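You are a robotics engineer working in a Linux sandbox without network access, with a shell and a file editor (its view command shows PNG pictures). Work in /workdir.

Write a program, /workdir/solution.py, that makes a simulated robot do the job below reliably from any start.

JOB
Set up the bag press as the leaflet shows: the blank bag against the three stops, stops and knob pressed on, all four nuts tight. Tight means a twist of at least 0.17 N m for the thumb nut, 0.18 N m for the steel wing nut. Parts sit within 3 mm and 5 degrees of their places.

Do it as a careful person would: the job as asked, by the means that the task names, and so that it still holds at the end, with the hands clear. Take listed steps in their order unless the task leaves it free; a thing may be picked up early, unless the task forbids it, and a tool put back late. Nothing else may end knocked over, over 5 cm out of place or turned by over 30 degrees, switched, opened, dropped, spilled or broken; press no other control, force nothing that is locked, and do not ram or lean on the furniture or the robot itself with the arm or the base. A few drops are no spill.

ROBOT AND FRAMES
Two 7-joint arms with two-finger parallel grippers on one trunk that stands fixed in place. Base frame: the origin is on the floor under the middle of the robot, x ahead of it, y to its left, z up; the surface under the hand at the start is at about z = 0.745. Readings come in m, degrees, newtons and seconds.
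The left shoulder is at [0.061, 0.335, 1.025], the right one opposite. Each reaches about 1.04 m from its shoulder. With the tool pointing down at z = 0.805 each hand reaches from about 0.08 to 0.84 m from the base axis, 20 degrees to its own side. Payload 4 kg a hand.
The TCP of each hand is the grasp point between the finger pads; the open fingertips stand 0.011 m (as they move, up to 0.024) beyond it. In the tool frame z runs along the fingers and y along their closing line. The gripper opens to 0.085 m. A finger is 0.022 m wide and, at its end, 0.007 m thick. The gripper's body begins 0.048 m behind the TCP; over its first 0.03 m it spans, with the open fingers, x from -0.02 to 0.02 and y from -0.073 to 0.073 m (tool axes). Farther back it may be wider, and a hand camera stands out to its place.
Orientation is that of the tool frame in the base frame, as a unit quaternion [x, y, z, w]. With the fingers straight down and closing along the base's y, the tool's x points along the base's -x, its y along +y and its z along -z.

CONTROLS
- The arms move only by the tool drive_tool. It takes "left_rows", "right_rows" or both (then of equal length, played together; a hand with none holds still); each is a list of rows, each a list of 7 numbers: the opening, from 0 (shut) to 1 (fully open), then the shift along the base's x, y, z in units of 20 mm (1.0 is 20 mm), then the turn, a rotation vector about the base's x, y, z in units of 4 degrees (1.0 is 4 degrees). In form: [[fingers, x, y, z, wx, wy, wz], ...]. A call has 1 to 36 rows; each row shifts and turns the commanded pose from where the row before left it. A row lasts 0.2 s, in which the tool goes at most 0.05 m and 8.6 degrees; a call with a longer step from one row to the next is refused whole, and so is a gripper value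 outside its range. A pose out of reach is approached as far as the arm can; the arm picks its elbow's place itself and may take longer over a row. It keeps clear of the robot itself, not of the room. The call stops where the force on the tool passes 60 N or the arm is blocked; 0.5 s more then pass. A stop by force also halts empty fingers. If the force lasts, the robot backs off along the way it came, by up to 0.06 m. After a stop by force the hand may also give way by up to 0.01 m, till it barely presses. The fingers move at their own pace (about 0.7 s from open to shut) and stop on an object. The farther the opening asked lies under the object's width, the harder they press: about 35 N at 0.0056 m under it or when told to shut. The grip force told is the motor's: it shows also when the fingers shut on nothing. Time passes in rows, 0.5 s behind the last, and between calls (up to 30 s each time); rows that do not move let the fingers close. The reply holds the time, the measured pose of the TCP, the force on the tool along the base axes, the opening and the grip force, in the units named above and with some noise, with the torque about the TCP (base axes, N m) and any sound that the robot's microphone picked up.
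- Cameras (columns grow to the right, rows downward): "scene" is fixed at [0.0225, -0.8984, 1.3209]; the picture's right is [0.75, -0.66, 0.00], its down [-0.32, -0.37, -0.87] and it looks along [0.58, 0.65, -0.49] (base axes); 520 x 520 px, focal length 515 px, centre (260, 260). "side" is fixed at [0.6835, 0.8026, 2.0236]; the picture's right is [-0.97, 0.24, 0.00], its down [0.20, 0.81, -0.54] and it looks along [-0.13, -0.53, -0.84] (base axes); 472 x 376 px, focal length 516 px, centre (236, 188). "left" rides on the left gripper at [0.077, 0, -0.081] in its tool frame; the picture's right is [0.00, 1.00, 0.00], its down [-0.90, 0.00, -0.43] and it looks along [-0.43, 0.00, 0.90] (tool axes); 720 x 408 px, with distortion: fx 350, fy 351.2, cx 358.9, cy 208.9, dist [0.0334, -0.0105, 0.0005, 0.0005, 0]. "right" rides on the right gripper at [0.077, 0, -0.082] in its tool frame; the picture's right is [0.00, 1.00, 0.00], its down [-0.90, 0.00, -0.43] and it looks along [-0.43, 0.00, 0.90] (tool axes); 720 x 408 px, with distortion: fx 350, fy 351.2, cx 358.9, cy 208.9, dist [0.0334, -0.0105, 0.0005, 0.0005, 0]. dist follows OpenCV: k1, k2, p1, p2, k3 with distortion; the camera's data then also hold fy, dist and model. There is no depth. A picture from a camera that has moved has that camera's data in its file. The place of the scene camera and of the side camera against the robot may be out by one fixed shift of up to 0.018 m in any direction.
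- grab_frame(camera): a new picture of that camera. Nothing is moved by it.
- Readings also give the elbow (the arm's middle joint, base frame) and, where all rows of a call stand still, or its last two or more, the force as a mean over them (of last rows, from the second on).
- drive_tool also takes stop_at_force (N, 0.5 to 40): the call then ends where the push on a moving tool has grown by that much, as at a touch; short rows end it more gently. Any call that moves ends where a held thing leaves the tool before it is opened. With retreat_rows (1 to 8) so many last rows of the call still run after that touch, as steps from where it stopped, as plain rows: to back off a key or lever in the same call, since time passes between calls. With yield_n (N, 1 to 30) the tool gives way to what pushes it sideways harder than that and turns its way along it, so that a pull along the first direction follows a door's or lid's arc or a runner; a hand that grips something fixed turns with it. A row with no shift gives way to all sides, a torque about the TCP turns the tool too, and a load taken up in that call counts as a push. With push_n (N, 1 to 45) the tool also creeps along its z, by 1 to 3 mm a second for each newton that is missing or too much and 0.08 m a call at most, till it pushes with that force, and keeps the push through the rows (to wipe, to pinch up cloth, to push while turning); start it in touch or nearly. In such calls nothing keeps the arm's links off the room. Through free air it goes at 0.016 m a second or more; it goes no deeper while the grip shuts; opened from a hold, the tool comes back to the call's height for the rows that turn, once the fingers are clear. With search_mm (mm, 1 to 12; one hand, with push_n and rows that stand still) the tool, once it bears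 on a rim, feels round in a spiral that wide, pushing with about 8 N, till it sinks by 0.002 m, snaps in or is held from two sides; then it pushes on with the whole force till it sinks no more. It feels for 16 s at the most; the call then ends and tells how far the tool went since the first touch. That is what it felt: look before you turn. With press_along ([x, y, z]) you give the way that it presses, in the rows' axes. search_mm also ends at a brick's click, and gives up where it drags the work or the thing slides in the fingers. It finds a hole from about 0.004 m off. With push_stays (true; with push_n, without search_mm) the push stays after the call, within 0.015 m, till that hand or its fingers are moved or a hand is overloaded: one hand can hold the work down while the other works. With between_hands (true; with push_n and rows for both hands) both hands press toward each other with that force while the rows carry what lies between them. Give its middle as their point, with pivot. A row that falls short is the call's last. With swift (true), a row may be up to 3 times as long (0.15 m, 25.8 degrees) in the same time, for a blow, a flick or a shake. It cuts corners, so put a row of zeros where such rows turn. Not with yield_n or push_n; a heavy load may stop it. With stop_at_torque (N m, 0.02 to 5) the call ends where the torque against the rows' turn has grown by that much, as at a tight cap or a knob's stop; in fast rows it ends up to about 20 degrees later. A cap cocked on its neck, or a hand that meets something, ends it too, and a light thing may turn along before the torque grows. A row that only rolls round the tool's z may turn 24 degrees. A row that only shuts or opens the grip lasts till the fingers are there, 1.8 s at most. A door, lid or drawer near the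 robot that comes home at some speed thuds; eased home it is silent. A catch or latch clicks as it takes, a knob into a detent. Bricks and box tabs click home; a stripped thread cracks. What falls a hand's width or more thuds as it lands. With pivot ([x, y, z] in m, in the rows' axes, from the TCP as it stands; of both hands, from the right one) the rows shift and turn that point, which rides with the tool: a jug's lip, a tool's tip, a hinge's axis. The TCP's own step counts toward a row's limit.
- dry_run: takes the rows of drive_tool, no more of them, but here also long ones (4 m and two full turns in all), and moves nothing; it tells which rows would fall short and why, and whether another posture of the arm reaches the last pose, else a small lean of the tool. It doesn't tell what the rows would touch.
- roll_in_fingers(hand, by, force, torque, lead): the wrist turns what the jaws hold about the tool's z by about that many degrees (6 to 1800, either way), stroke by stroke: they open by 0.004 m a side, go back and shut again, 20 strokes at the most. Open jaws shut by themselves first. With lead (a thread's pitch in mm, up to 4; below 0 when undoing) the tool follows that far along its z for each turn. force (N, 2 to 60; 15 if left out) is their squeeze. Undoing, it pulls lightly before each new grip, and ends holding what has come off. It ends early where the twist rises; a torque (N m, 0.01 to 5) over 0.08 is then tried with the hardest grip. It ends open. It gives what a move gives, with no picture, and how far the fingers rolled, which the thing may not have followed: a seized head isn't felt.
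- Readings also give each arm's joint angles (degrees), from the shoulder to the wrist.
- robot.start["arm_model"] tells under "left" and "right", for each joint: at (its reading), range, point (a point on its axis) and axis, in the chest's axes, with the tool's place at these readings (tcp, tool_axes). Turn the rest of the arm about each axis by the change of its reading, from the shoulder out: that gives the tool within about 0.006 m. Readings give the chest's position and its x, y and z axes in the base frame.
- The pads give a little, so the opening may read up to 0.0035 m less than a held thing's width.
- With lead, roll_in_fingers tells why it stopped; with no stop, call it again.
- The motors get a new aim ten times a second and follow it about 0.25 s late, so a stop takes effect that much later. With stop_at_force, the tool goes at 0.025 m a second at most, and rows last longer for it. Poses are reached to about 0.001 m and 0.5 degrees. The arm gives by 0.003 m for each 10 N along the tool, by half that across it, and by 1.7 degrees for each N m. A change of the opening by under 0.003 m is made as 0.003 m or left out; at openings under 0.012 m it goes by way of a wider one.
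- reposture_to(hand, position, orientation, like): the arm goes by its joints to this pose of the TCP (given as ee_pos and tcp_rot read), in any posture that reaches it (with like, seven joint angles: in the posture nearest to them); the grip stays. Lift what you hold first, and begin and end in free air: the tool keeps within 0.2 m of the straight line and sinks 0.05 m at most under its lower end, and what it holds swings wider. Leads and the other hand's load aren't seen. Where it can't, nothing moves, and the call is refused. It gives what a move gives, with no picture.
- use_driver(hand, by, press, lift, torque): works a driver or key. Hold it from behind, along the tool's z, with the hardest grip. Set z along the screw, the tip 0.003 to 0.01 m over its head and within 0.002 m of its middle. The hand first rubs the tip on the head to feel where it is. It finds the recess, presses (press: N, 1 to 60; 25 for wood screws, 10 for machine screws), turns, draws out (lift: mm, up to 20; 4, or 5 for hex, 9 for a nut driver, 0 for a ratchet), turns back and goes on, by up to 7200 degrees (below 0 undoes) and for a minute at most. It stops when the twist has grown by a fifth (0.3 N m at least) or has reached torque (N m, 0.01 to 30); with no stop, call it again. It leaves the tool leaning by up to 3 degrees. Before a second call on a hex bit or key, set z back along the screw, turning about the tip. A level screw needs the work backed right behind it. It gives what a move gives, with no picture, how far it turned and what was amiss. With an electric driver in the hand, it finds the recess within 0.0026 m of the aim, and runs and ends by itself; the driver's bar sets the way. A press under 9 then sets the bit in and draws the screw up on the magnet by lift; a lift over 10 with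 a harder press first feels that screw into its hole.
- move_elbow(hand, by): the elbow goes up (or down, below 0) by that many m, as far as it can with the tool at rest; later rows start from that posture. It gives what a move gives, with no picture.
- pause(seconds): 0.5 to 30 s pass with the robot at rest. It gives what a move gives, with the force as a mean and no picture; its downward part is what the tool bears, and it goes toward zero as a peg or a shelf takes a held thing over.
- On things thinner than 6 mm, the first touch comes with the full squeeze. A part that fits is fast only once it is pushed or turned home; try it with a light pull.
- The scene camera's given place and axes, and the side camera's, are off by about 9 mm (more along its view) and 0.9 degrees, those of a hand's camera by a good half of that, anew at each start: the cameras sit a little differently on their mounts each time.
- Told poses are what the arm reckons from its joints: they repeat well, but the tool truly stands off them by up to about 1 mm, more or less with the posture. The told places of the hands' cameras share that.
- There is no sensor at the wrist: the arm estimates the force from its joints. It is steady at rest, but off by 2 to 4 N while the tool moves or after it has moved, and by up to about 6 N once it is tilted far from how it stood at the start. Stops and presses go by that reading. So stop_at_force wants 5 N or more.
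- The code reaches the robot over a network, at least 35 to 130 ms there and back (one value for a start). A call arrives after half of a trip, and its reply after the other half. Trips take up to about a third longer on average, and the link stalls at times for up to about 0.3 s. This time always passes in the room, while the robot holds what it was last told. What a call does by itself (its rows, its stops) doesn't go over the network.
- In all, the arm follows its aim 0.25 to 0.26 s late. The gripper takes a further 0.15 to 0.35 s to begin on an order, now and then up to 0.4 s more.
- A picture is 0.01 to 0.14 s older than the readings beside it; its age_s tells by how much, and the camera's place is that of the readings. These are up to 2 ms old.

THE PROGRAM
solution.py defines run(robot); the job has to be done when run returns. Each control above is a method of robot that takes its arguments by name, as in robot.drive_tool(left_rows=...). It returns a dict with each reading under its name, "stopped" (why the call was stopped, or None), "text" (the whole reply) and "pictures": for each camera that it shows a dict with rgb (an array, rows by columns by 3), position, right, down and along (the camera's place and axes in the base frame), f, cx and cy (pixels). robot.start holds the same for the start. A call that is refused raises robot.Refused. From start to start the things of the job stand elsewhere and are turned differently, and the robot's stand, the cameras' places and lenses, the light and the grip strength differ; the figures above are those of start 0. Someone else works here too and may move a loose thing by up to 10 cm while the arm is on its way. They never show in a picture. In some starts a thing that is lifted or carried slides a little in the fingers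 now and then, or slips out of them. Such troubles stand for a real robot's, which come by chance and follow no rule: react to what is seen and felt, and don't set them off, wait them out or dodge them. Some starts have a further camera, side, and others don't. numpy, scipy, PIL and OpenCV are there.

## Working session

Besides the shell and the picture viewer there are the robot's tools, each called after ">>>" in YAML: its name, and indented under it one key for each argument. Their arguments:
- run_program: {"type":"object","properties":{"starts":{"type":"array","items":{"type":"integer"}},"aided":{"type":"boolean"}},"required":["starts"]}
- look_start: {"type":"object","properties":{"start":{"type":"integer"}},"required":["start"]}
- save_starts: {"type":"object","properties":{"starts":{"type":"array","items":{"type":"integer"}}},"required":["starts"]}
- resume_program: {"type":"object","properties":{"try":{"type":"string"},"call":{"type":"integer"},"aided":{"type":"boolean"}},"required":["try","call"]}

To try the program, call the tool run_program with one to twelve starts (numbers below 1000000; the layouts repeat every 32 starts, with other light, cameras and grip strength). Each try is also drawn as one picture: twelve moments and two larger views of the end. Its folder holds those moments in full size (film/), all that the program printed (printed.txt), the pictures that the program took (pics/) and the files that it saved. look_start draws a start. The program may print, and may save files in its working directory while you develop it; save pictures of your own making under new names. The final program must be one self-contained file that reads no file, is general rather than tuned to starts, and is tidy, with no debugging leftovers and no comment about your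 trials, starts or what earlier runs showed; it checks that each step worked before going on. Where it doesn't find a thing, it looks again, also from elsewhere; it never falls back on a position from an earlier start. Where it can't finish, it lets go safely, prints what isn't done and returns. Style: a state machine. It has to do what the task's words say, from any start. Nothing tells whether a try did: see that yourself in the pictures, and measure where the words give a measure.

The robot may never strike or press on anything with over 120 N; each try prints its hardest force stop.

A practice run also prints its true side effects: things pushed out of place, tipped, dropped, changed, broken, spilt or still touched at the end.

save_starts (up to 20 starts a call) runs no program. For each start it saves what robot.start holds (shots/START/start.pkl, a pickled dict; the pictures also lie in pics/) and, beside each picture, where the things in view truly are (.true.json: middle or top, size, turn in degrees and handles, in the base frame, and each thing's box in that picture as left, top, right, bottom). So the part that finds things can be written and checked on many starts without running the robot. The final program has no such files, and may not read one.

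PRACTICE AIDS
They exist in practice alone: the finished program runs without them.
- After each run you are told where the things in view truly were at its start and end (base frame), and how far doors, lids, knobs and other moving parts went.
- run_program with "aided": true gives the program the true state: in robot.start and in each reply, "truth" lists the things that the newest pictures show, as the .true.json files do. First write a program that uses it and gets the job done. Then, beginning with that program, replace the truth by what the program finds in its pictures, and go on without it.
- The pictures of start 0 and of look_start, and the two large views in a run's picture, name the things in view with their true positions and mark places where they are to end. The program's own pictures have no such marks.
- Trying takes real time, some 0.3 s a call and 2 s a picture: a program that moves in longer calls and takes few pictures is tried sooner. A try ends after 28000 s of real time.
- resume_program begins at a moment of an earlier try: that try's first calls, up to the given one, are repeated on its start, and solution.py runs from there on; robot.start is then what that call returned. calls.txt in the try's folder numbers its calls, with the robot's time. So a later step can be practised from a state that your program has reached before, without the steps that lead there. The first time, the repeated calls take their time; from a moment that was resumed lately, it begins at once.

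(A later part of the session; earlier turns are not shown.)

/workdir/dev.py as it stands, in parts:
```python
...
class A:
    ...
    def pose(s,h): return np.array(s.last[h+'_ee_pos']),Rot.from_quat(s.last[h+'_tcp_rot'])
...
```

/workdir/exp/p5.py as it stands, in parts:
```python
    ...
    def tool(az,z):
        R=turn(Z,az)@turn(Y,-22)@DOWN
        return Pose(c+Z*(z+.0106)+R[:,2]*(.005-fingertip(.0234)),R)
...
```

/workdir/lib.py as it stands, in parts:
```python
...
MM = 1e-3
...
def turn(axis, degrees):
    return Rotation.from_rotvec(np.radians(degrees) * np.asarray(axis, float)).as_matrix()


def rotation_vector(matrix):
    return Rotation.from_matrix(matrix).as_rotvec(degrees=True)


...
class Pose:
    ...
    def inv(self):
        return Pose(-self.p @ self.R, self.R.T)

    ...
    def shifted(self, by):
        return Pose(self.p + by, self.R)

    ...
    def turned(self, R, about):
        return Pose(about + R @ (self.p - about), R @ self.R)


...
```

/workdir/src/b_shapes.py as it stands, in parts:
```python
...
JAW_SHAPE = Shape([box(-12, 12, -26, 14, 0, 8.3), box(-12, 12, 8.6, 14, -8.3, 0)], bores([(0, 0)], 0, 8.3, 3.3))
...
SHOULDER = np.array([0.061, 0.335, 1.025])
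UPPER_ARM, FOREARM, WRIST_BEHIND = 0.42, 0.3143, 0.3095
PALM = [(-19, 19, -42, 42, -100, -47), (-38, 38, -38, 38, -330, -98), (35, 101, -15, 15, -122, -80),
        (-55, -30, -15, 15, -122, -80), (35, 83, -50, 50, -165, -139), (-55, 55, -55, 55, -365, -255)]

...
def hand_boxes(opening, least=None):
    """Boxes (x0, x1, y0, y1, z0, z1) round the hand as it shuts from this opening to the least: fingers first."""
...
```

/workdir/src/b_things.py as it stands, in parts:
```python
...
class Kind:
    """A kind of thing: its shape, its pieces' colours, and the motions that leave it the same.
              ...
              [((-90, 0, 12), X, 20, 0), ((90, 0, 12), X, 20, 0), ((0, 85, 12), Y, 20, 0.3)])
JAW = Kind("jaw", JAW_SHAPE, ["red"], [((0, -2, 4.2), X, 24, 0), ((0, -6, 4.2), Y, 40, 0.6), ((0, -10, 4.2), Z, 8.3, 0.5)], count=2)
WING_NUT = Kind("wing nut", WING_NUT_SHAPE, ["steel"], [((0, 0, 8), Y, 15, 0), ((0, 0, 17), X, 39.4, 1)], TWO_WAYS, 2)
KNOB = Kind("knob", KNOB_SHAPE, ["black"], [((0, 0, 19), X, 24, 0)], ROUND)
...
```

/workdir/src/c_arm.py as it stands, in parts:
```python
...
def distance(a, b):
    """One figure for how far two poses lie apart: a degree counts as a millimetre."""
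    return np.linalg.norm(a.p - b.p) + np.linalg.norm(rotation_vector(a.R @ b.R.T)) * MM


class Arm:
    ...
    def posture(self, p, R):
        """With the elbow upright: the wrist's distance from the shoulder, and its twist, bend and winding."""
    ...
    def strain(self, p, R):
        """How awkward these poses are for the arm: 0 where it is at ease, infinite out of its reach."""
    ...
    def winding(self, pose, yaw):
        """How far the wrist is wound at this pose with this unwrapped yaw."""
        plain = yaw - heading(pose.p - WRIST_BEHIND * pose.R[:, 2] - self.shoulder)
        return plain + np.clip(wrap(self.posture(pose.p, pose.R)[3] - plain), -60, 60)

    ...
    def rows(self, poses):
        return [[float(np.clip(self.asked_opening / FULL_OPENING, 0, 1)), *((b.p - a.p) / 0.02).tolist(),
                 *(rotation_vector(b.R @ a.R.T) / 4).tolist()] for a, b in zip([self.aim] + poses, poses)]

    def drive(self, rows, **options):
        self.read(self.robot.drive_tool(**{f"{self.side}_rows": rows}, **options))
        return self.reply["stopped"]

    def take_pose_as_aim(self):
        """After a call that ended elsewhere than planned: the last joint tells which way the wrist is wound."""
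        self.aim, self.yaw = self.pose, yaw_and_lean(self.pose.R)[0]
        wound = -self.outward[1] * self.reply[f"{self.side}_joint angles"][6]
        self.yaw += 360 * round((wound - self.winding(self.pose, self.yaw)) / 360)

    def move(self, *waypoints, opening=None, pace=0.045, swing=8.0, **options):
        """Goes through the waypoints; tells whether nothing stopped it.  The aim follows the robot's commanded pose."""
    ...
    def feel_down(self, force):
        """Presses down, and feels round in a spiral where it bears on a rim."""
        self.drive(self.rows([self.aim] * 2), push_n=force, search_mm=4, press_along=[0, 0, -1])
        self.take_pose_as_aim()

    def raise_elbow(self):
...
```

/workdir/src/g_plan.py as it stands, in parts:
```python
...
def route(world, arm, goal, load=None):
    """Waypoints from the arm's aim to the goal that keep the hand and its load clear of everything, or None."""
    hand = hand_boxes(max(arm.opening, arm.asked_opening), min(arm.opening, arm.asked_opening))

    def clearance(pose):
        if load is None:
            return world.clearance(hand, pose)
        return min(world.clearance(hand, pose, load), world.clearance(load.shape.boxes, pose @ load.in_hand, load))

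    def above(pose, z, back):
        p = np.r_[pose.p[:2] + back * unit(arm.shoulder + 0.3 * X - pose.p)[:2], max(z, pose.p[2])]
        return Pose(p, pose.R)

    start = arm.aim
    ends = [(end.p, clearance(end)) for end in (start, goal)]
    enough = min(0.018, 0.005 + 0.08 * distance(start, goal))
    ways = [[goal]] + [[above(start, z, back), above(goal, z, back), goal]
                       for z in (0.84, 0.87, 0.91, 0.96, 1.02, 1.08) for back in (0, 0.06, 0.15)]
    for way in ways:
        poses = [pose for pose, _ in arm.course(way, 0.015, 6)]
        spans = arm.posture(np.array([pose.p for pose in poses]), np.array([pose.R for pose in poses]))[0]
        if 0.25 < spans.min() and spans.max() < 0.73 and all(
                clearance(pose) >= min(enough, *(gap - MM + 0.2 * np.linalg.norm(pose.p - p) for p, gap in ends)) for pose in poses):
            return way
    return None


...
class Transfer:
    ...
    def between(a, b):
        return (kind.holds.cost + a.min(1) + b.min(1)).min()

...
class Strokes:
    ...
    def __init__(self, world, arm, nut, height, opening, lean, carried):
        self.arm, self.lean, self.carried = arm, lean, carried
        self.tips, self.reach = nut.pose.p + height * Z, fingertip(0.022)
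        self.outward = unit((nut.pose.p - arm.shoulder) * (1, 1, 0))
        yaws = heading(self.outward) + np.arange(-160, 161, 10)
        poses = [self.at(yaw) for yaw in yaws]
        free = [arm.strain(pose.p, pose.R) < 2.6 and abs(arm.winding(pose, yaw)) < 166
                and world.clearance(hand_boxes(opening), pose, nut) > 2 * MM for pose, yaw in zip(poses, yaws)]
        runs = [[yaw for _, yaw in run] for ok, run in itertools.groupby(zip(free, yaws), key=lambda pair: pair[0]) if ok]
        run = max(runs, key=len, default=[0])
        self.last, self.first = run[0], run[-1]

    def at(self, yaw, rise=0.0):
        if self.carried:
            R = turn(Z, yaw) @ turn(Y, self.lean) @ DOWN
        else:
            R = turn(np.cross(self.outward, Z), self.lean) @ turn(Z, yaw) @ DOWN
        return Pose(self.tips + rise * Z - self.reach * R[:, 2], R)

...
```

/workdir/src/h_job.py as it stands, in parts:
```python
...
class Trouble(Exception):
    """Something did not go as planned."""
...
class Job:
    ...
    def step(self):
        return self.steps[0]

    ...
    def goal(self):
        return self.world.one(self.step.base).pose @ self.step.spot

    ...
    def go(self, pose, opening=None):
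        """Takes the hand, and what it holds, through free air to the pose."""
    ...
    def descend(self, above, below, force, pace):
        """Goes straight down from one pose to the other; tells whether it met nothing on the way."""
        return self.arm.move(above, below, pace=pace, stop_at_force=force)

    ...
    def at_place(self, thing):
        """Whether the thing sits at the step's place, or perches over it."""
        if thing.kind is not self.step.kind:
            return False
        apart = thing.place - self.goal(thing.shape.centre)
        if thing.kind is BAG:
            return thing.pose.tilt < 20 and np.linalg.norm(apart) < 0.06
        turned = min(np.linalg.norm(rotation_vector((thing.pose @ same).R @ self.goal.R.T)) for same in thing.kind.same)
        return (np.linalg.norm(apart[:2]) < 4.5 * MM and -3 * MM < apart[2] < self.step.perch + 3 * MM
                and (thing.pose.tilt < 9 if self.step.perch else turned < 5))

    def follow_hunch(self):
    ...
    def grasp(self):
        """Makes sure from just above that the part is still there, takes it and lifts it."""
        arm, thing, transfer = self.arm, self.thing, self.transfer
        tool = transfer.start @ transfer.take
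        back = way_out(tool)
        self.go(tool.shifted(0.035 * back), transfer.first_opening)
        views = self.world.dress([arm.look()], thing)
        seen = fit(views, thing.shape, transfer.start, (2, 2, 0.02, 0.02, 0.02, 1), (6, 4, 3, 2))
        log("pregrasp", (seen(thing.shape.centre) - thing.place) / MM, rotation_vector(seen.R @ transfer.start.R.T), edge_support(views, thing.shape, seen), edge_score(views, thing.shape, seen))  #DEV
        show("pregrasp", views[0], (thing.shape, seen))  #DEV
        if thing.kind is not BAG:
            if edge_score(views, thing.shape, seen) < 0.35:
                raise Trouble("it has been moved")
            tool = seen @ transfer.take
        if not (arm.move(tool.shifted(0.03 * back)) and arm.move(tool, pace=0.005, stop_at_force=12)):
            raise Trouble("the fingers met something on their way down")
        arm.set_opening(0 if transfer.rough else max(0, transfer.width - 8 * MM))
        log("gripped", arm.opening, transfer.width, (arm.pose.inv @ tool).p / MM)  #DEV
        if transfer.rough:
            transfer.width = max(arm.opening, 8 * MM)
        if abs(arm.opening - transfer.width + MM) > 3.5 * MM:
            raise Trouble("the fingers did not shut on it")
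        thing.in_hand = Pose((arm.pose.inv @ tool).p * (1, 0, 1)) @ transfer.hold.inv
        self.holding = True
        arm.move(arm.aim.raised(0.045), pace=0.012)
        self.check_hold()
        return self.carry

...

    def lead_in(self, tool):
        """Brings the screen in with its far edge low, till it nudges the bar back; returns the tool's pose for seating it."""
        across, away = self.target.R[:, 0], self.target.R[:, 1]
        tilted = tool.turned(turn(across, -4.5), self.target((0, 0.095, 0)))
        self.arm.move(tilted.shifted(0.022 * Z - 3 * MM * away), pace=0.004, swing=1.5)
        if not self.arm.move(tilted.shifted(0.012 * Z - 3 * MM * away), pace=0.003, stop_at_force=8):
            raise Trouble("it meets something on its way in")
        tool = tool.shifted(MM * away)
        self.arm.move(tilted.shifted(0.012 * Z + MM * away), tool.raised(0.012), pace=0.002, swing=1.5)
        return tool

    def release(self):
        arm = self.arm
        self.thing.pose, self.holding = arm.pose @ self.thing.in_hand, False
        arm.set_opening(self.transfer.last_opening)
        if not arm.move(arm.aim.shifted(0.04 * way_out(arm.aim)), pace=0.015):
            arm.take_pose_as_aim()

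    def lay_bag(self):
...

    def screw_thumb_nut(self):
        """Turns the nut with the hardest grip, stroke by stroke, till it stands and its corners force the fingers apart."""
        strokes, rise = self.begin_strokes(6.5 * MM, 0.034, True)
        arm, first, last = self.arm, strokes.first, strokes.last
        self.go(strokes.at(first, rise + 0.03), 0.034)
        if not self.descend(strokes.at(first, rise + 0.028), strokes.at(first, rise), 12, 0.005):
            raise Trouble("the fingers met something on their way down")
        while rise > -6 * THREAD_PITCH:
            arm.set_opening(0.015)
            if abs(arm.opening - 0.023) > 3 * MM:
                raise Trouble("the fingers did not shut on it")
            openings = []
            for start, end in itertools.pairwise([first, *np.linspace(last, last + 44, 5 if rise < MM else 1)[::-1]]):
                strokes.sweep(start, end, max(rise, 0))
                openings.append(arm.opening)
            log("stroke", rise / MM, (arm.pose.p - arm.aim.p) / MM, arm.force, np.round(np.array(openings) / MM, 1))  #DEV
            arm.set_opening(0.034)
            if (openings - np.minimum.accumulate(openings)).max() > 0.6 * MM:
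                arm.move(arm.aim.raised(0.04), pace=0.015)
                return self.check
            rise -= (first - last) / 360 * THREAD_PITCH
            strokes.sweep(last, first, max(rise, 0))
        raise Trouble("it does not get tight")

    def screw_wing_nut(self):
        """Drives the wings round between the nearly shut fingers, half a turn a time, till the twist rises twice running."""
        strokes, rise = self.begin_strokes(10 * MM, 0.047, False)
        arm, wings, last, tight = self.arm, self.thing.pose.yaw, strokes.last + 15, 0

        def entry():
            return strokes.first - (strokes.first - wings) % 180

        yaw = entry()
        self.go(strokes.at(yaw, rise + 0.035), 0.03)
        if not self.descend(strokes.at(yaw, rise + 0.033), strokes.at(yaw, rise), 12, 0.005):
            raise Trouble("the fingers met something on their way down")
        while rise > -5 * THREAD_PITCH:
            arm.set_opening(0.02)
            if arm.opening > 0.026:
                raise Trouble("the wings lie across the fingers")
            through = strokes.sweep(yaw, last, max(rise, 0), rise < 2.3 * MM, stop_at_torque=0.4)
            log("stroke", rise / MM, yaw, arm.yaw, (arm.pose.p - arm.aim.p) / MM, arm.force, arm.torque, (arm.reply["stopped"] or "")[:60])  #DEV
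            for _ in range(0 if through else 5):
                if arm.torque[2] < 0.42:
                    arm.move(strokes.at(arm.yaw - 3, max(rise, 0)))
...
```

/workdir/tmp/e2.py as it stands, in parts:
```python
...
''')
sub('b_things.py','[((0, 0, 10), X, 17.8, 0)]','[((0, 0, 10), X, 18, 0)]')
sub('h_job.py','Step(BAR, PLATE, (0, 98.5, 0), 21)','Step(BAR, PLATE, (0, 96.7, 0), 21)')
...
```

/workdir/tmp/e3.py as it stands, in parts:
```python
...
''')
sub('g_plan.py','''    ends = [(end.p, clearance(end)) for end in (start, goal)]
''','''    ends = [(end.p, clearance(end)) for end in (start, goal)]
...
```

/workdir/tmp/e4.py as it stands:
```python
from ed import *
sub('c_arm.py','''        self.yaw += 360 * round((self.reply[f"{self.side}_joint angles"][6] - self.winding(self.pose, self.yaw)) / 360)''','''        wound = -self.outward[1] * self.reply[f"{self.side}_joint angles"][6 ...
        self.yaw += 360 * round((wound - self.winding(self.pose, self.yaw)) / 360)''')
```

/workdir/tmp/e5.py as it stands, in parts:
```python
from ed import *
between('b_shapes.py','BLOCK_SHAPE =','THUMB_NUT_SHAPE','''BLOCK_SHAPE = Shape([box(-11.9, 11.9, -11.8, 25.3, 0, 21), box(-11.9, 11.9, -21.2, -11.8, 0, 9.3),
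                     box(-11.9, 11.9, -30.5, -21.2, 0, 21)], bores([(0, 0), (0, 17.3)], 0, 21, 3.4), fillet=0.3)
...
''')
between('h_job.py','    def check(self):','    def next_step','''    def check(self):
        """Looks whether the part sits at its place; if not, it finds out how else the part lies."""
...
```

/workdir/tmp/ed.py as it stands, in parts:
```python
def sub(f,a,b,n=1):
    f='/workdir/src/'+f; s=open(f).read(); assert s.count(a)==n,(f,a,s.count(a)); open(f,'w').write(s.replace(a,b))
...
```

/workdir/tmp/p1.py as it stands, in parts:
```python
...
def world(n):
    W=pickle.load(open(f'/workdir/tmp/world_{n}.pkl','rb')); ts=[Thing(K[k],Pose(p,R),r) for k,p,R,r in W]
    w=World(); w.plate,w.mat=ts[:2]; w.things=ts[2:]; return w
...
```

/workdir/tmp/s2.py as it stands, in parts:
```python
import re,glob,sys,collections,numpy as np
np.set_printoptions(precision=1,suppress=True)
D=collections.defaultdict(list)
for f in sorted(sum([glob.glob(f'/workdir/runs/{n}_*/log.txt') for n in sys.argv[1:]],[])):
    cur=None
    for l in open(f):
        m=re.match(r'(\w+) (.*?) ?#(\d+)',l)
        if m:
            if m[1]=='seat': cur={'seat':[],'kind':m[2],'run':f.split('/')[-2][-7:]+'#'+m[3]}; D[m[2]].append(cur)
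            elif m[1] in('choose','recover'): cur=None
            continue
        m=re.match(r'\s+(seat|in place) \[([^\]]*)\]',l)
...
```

```bash
cd /workdir; grep -h -B5 "MISS \[-8.1 7.5\|MISS \[-4.2 11.0\|MISS \[-0.897 -0.231\|MISS \[5.6 -2.7\|MISS \[-3.1 7.4" runs/035_*/log.txt | cut -c1-230; python3 tmp/s2.py 035 | tail -30
```

```text
   seat [1.693 1.089 5.6] [0.229 -0.271 -0.002] [0.5 -0.1 12.1] 
   MISS [-0.9 -0.24 -6.8] [0.141 0.459 -0.566] [1.5 -0.1 -0.5] 
fasten thumb nut #290 t547 v55 left
screw_thumb_nut thumb nut #290 t547 v55 left
   strokes left 0 128.0 -12.0 5.6
   MISS [-0.897 -0.231 -7.1] [-0.407 -0.311 -0.164] [-0.1 0 0.2] 
--
   TEXT (the right tool went since the first touch: [-0.0002, 0.0007, -0.0001])
   seat [0.074 1.65 0.268] [-0.688 -0.7 -1.985] [-2.2 -11.9 6.4] 
   MISS [-3.7 5.2 -7.1] [0.349 0.571 0.686] [-1.4 -8.6 -3.2] 
fasten hinge block #247 t524 v42 right
check hinge block #247 t524 v42 right
   MISS [-4.2 11.0 -6.4] [0.573 0.688 0.917] [-2.1 -1.9 -0.4] 
--
   TEXT (the right tool went since the first touch: [-0.0012, 0.0009, -0.0001])
   seat [-1.902 1.204 -0.582] [-0.729 -1.126 -0.911] [4.6 -6.3 7.1] 
   MISS [-7.5 7.7 -7.6] [0.293 0.811 0.599] [0.2 0 -0.1] 
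fasten hinge block #188 t373 v31 right
check hinge block #188 t373 v31 right
   MISS [-8.1 7.5 -7.7] [0.084 0.939 0.352] [0.1 0.1 0.2] 
--
   seat [1.988 1.833 4.8] [0.105 0.642 0.241] [-8.6 -0.2 7.3] 
   MISS [5.1 -3.4 -5.3] [-0.092 -0.458 -0.577] [0.9 -0.9 -0.4] 
fasten wing nut #670 t1339 v101 right
screw_wing_nut wing nut #670 t1339 v101 right
   strokes right 0 191.5 -128.5 4.8
   MISS [5.6 -2.7 -4.6] [0.457 0.574 -0.464] [-0.1 -1.2 0.1] 
--
   TEXT (the right tool went since the first touch: [-0.0021, -0.0003, -0.0002])
   seat [-2.8 -0.656 -0.083] [-0.202 0.244 0.645] [2.4 -6.2 9.1] 
   MISS [-3.7 7.2 -7.2] [0.331 0.412 0.482] [0.7 2.1 -1.1] 
fasten keeper #460 t906 v87 right
check keeper #460 t906 v87 right
   MISS [-3.1 7.4 -6.1] [0.381 0.252 0.681] [1.6 -0.2 0.8] 
stop 21 attempts [(1, 11), (2, 10)] end [0.4 0.8 1.2] [1.  0.8 0.4] place [-0.1 -0.  -1.1] [0.4 0.3 0.8]
    first stops: 1 1 1 9 7 9 1 9 9 1 9 1 9 2 9 1 1 1 9 9 1
rest 14 attempts [(1, 9), (2, 5)] end [-0.7  0.2 -0.1] [1.2 0.6 0.5] place [ 0.  -0.3 -0.7] [0.5 0.4 0.7]
    first stops: -0 -0 1 14 0 -0 0 12 12 14 -0 0 13 -1
hinge block 14 attempts [(2, 12), (1, 2)] end [-0.7  0.8 -0.1] [1.2 1.  0.6] place [-0.7  0.  -1. ] [0.7 0.6 0.7]
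    first stops: 40 40 40 11 40 -0 26 -0 40 40 24 40 25 40
hinge bar 9 attempts [(2, 4), (3, 2), (5, 2), (1, 1)] end [-0.2  0.3 -0.3] [2.4 3.3 2.2] place [-0.2 -0.4 -0.8] [1.  1.3 0.5]
    first stops: 7 11 14 14 8 8 12 -1 3
keeper 15 attempts [(2, 8), (1, 5), (3, 1), (5, 1)] end [-0.6  0.6  0.2] [1.1 1.1 1. ] place [-0.4 -0.4  0.1] [0.6 0.7 0.7]
    first stops: 0 18 0 -0 0 19 18 18 19 19 19 -0 18 2 17
thumb nut 14 attempts [(2, 10), (1, 4)] end [0.1 0.8 5.5] [1.6 1.2 0.4] place [-0.4  0.1 -0.7] [1.2 1.2 1.3]
    first stops: 10 10 10 10 8 10 6 10 6 10 10 10 5 6
screen 8 attempts [(1, 5), (2, 3)] end [-0.1  0.2 -1.1] [1.  0.9 1. ] place [ 0.7 -0.7 -0.6] [1.1 1.3 1.8]
    first stops: -3 4 -1 0 -1 5 -1 6
jaw 19 attempts [(1, 10), (5, 8), (2, 1)] end [-0.1  0.1  0.3] [1.8 1.3 3.3] place [ 0.6 -0.7 -0.4] [0.8 0.7 0.8]
    first stops: 0 0 0 0 21 21 21 7 8 22 21 21 0 0 21 -0 0 0 -0
wing nut 10 attempts [(2, 6), (1, 4)] end [-0.3  0.6  6.3] [1.2 1.6 0.6] place [-0.4 -0.2 -0.1] [0.4 1.3 0.6]
    first stops: 7 6 13 6 12 12 13 13 12 6
knob 5 attempts [(2, 4), (1, 1)] end [-0.8  1.2  0.8] [1.5 0.8 1.1] place [-0.4  0.2 -0.2] [0.4 0.4 0.4]
    first stops: 7 9 9 1 8
squeegee 5 attempts [(1, 3), (2, 2)] end [-0.6 -0.7  0.2] [1.7 1.2 0.7] place [ 0.1 -0.5 -0.6] [0.1 0.8 0.4]
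    first stops: 1 -1 2 17 0
```

```bash
cd /workdir && cat > tmp/e1.py <<'E'
from ed import *
sub('c_arm.py','''        """Presses down, and feels round in a spiral where it bears on a rim."""
        self.drive(self.rows([self.aim] * 2), push_n=force, search_mm=4, press_along=[0, 0, -1])
        self.take_pose_as_aim()
''','''        """Presses down, feels round in a spiral where it bears on a rim, and eases off a push that stays."""
        self.drive(self.rows([self.aim] * 2), push_n=force, search_mm=4, press_along=[0, 0, -1])
        self.take_pose_as_aim()
        if not self.reply["stopped"] and np.linalg.norm(self.force) > 5:
            self.aim = self.pose.shifted(-GIVE_PER_NEWTON * self.force)
            self.move(self.pose, pace=0.004)
''')
sub('b_shapes.py','''UPPER_ARM, FOREARM, WRIST_BEHIND = 0.42, 0.3143, 0.3095
''','''UPPER_ARM, FOREARM, WRIST_BEHIND = 0.42, 0.3143, 0.3095
GIVE_PER_NEWTON = 0.75 * MM
''')
sub('g_plan.py','''    enough = min(0.018, 0.005 + 0.08 * distance(start, goal))
''','')
sub('g_plan.py','''    for way in ways:
        poses''','''    for enough, way in itertools.product((min(0.018, 0.005 + 0.08 * distance(start, goal)), 0.005), ways):
        poses''')
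sub('g_plan.py','''        free = [arm.strain(pose.p, pose.R) < 2.6 and abs(arm.winding(pose, yaw)) < 166
                and world.clearance(hand_boxes(opening), pose, nut) > 2 * MM for pose, yaw in zip(poses, yaws)]
''','''        free = [arm.strain(pose.p, pose.R) < 2.6 and arm.posture(pose.p + 0.035 * Z, pose.R)[0] < 0.7295 and abs(arm.winding(pose, yaw)) < 166
                and world.clearance(hand_boxes(opening), pose, nut) > 2 * MM for pose, yaw in zip(poses, yaws)]
''')
sub('h_job.py','''        self.go(strokes.at(first, rise + 0.03), 0.034)
        if not self.descend(strokes.at(first, rise + 0.028), strokes.at(first, rise), 12, 0.005):
            raise Trouble("the fingers met something on their way down")
''','''        self.straddle(strokes, first, rise, 0.034)
''')
sub('h_job.py','''        self.go(strokes.at(yaw, rise + 0.035), 0.03)
        if not self.descend(strokes.at(yaw, rise + 0.033), strokes.at(yaw, rise), 12, 0.005):
            raise Trouble("the fingers met something on their way down")
''','''        self.straddle(strokes, yaw, rise, 0.03)
''')
sub('h_job.py','''    def screw_thumb_nut(self):''','''    def straddle(self, strokes, yaw, rise, opening):
        """Brings the open fingers down round the nut."""
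        self.go(strokes.at(yaw, 0.034), opening)
        if not self.descend(strokes.at(yaw, 0.032), strokes.at(yaw, rise), 12, 0.005):
            raise Trouble("the fingers met something on their way down")

    def screw_thumb_nut(self):''')
between('h_job.py','    def lead_in(self, tool):','    def release(self):','''    def lead_in(self, tool):
        """Brings the screen in edge by edge, first against the bar's back, then against one cheek; returns the pose for seating it."""
        across, away = self.target.R[:, 0], self.target.R[:, 1]
        side = np.sign(self.target.inv(tool.p)[0])

        def posed(pitch, roll, outward, forward, up):
            leaning = tool.turned(turn(across, -pitch) @ turn(away, side * roll), self.target((side * 0.1, 0.095, 0)))
            return leaning.shifted((side * outward * across + forward * away + up * Z) * MM)

        for way, lowered in (([posed(4.5, 0, 0, -3, 22)], posed(4.5, 0, 0, -3, 12)),
                             ([posed(4.5, 0, 0, 1, 12), posed(0, 0, 0, 1, 12), posed(0, 3, -3.5, 1, 12)], posed(0, 3, -3.5, 1, 4))):
            self.arm.move(*way, pace=0.002, swing=1.5)
            if not self.arm.move(lowered, pace=0.003, stop_at_force=8):
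                raise Trouble("it meets something on its way in")
        self.arm.move(posed(0, 3, 2.5, 1, 4), posed(0, 0, 2.5, 1, 4), posed(0, 0, 0, 1, 3), pace=0.002, swing=1)
        return posed(0, 0, 0, 1, 0)

''')
sub('h_job.py','''        turned = min(np.linalg.norm(rotation_vector((thing.pose @ same).R @ self.goal.R.T)) for same in thing.kind.same)
        return (np.linalg.norm(apart[:2]) < 4.5 * MM and -3 * MM < apart[2] < self.step.perch + 3 * MM
                and (thing.pose.tilt < 9 if self.step.perch else turned < 5))
''','''        pose = min((thing.pose @ same for same in thing.kind.same), key=lambda it: distance(it, self.goal))
        square = (np.linalg.norm(rotation_vector(pose.R @ self.goal.R.T)) < 5
                  and np.ptp((pose(thing.shape.corners) - self.goal(thing.shape.corners))[:, 2]) < 5 * MM)
        return (np.linalg.norm(apart[:2]) < 4.5 * MM and -3 * MM < apart[2] < self.step.perch + 3 * MM
                and (thing.pose.tilt < 9 if self.step.perch else square))
''')
sub('h_job.py','''        if abs(arm.opening - transfer.width + MM) > 3.5 * MM:''','''        if not transfer.width - 4.5 * MM < arm.opening < max(transfer.width + 2.5 * MM, transfer.first_opening - 7.5 * MM):''')
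sub('b_things.py','''JAW = Kind("jaw", JAW_SHAPE, ["red"], [((0, -2, 4.2), X, 24, 0), ((0, -6, 4.2), Y, 40, 0.6), ((0, -10, 4.2), Z, 8.3, 0.5)], count=2)''',
'''JAW = Kind("jaw", JAW_SHAPE, ["red"],
           [((0, -2, 4.2), X, 24, 0), ((0, 3, -0.5), X, 24, 1.5), ((0, -6, 4.2), Y, 40, 0.6), ((0, -10, 4.2), Z, 8.3, 0.5)], count=2)''')
E
cd tmp && python3 e1.py; cd ..; python3 build.py dev; timeout 560 ./py tmp/d1.py 035_start230 1 jaw
```

```text
jaw 0 [0.   0.23 0.97] [175. 110. -18.] rS1(17,17) rF2(13,0) 5s
jaw 0 [0.   0.23 0.97] [291. -38. -18.] rF3(13,0) 0s
jaw 1 [1. 0. 0.] [232.  19. -18.] rS1(0,0) rS1(0,0) rS1(0,0) rS9(25,65) rF12(65,25) 7s
jaw 1 [1. 0. 0.] [230.   4. -18.] rS1(0,0) rS1(0,0) lS8(45,45) lF10(65,25) 5s
jaw 2 [0. 1. 0.] [352.  14. -18.] rS5(45,32) lF3(13,0) 2s
jaw 2 [0. 1. 0.] [345.  13. -18.] rS1(0,0) rS4(45,32) lF3(13,0) 2s
jaw 3 [-0. -1.  0.] [185. -33. -18.] rS1(0,0) rF11(65,25) 4s
jaw 3 [-0. -1.  0.] [60. 43.  3.] lS1(0,0) lF10(65,25) 6s
jaw 4 [-1.  0.  0.] [239.  37. -18.] rS1(0,0) rS7(40,50) lF12(65,25) 4s
jaw 4 [-1.  0.  0.] [243.  -6. -18.] rS1(0,0) rS6(45,45) lF12(65,25) 4s
jaw 5 [-0.  0. -1.] [321.   0. -18.] rS8(35,55) lS7(45,32) rF4(13,0) 2s
jaw 5 [-0.  0. -1.] [240.  -2. -18.] rS2(0,0) rS9(35,55) lF13(65,25) 3s
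```

```bash
cd /workdir && cat tmp/conf.json && wc -l src/*.py && ls tries 2>/dev/null | tail; ls
```

```text
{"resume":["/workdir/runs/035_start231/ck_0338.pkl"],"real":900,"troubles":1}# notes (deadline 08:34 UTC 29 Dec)
   418 src/a_geom.py
   113 src/b_shapes.py
   142 src/b_things.py
   174 src/c_arm.py
   125 src/d_calib.py
   198 src/e_find.py
   349 src/f_world.py
   394 src/g_plan.py
   698 src/h_job.py
  2611 total
__pycache__
build.py
conf.sh
dev.py
exp
harness.py
lg.py
lib.py
meas.py
mon.py
pics
py
runs
rv.py
shots
solution.py
src
start0
sv.py
tmp
tr.sh
tv.py
x.sh
```

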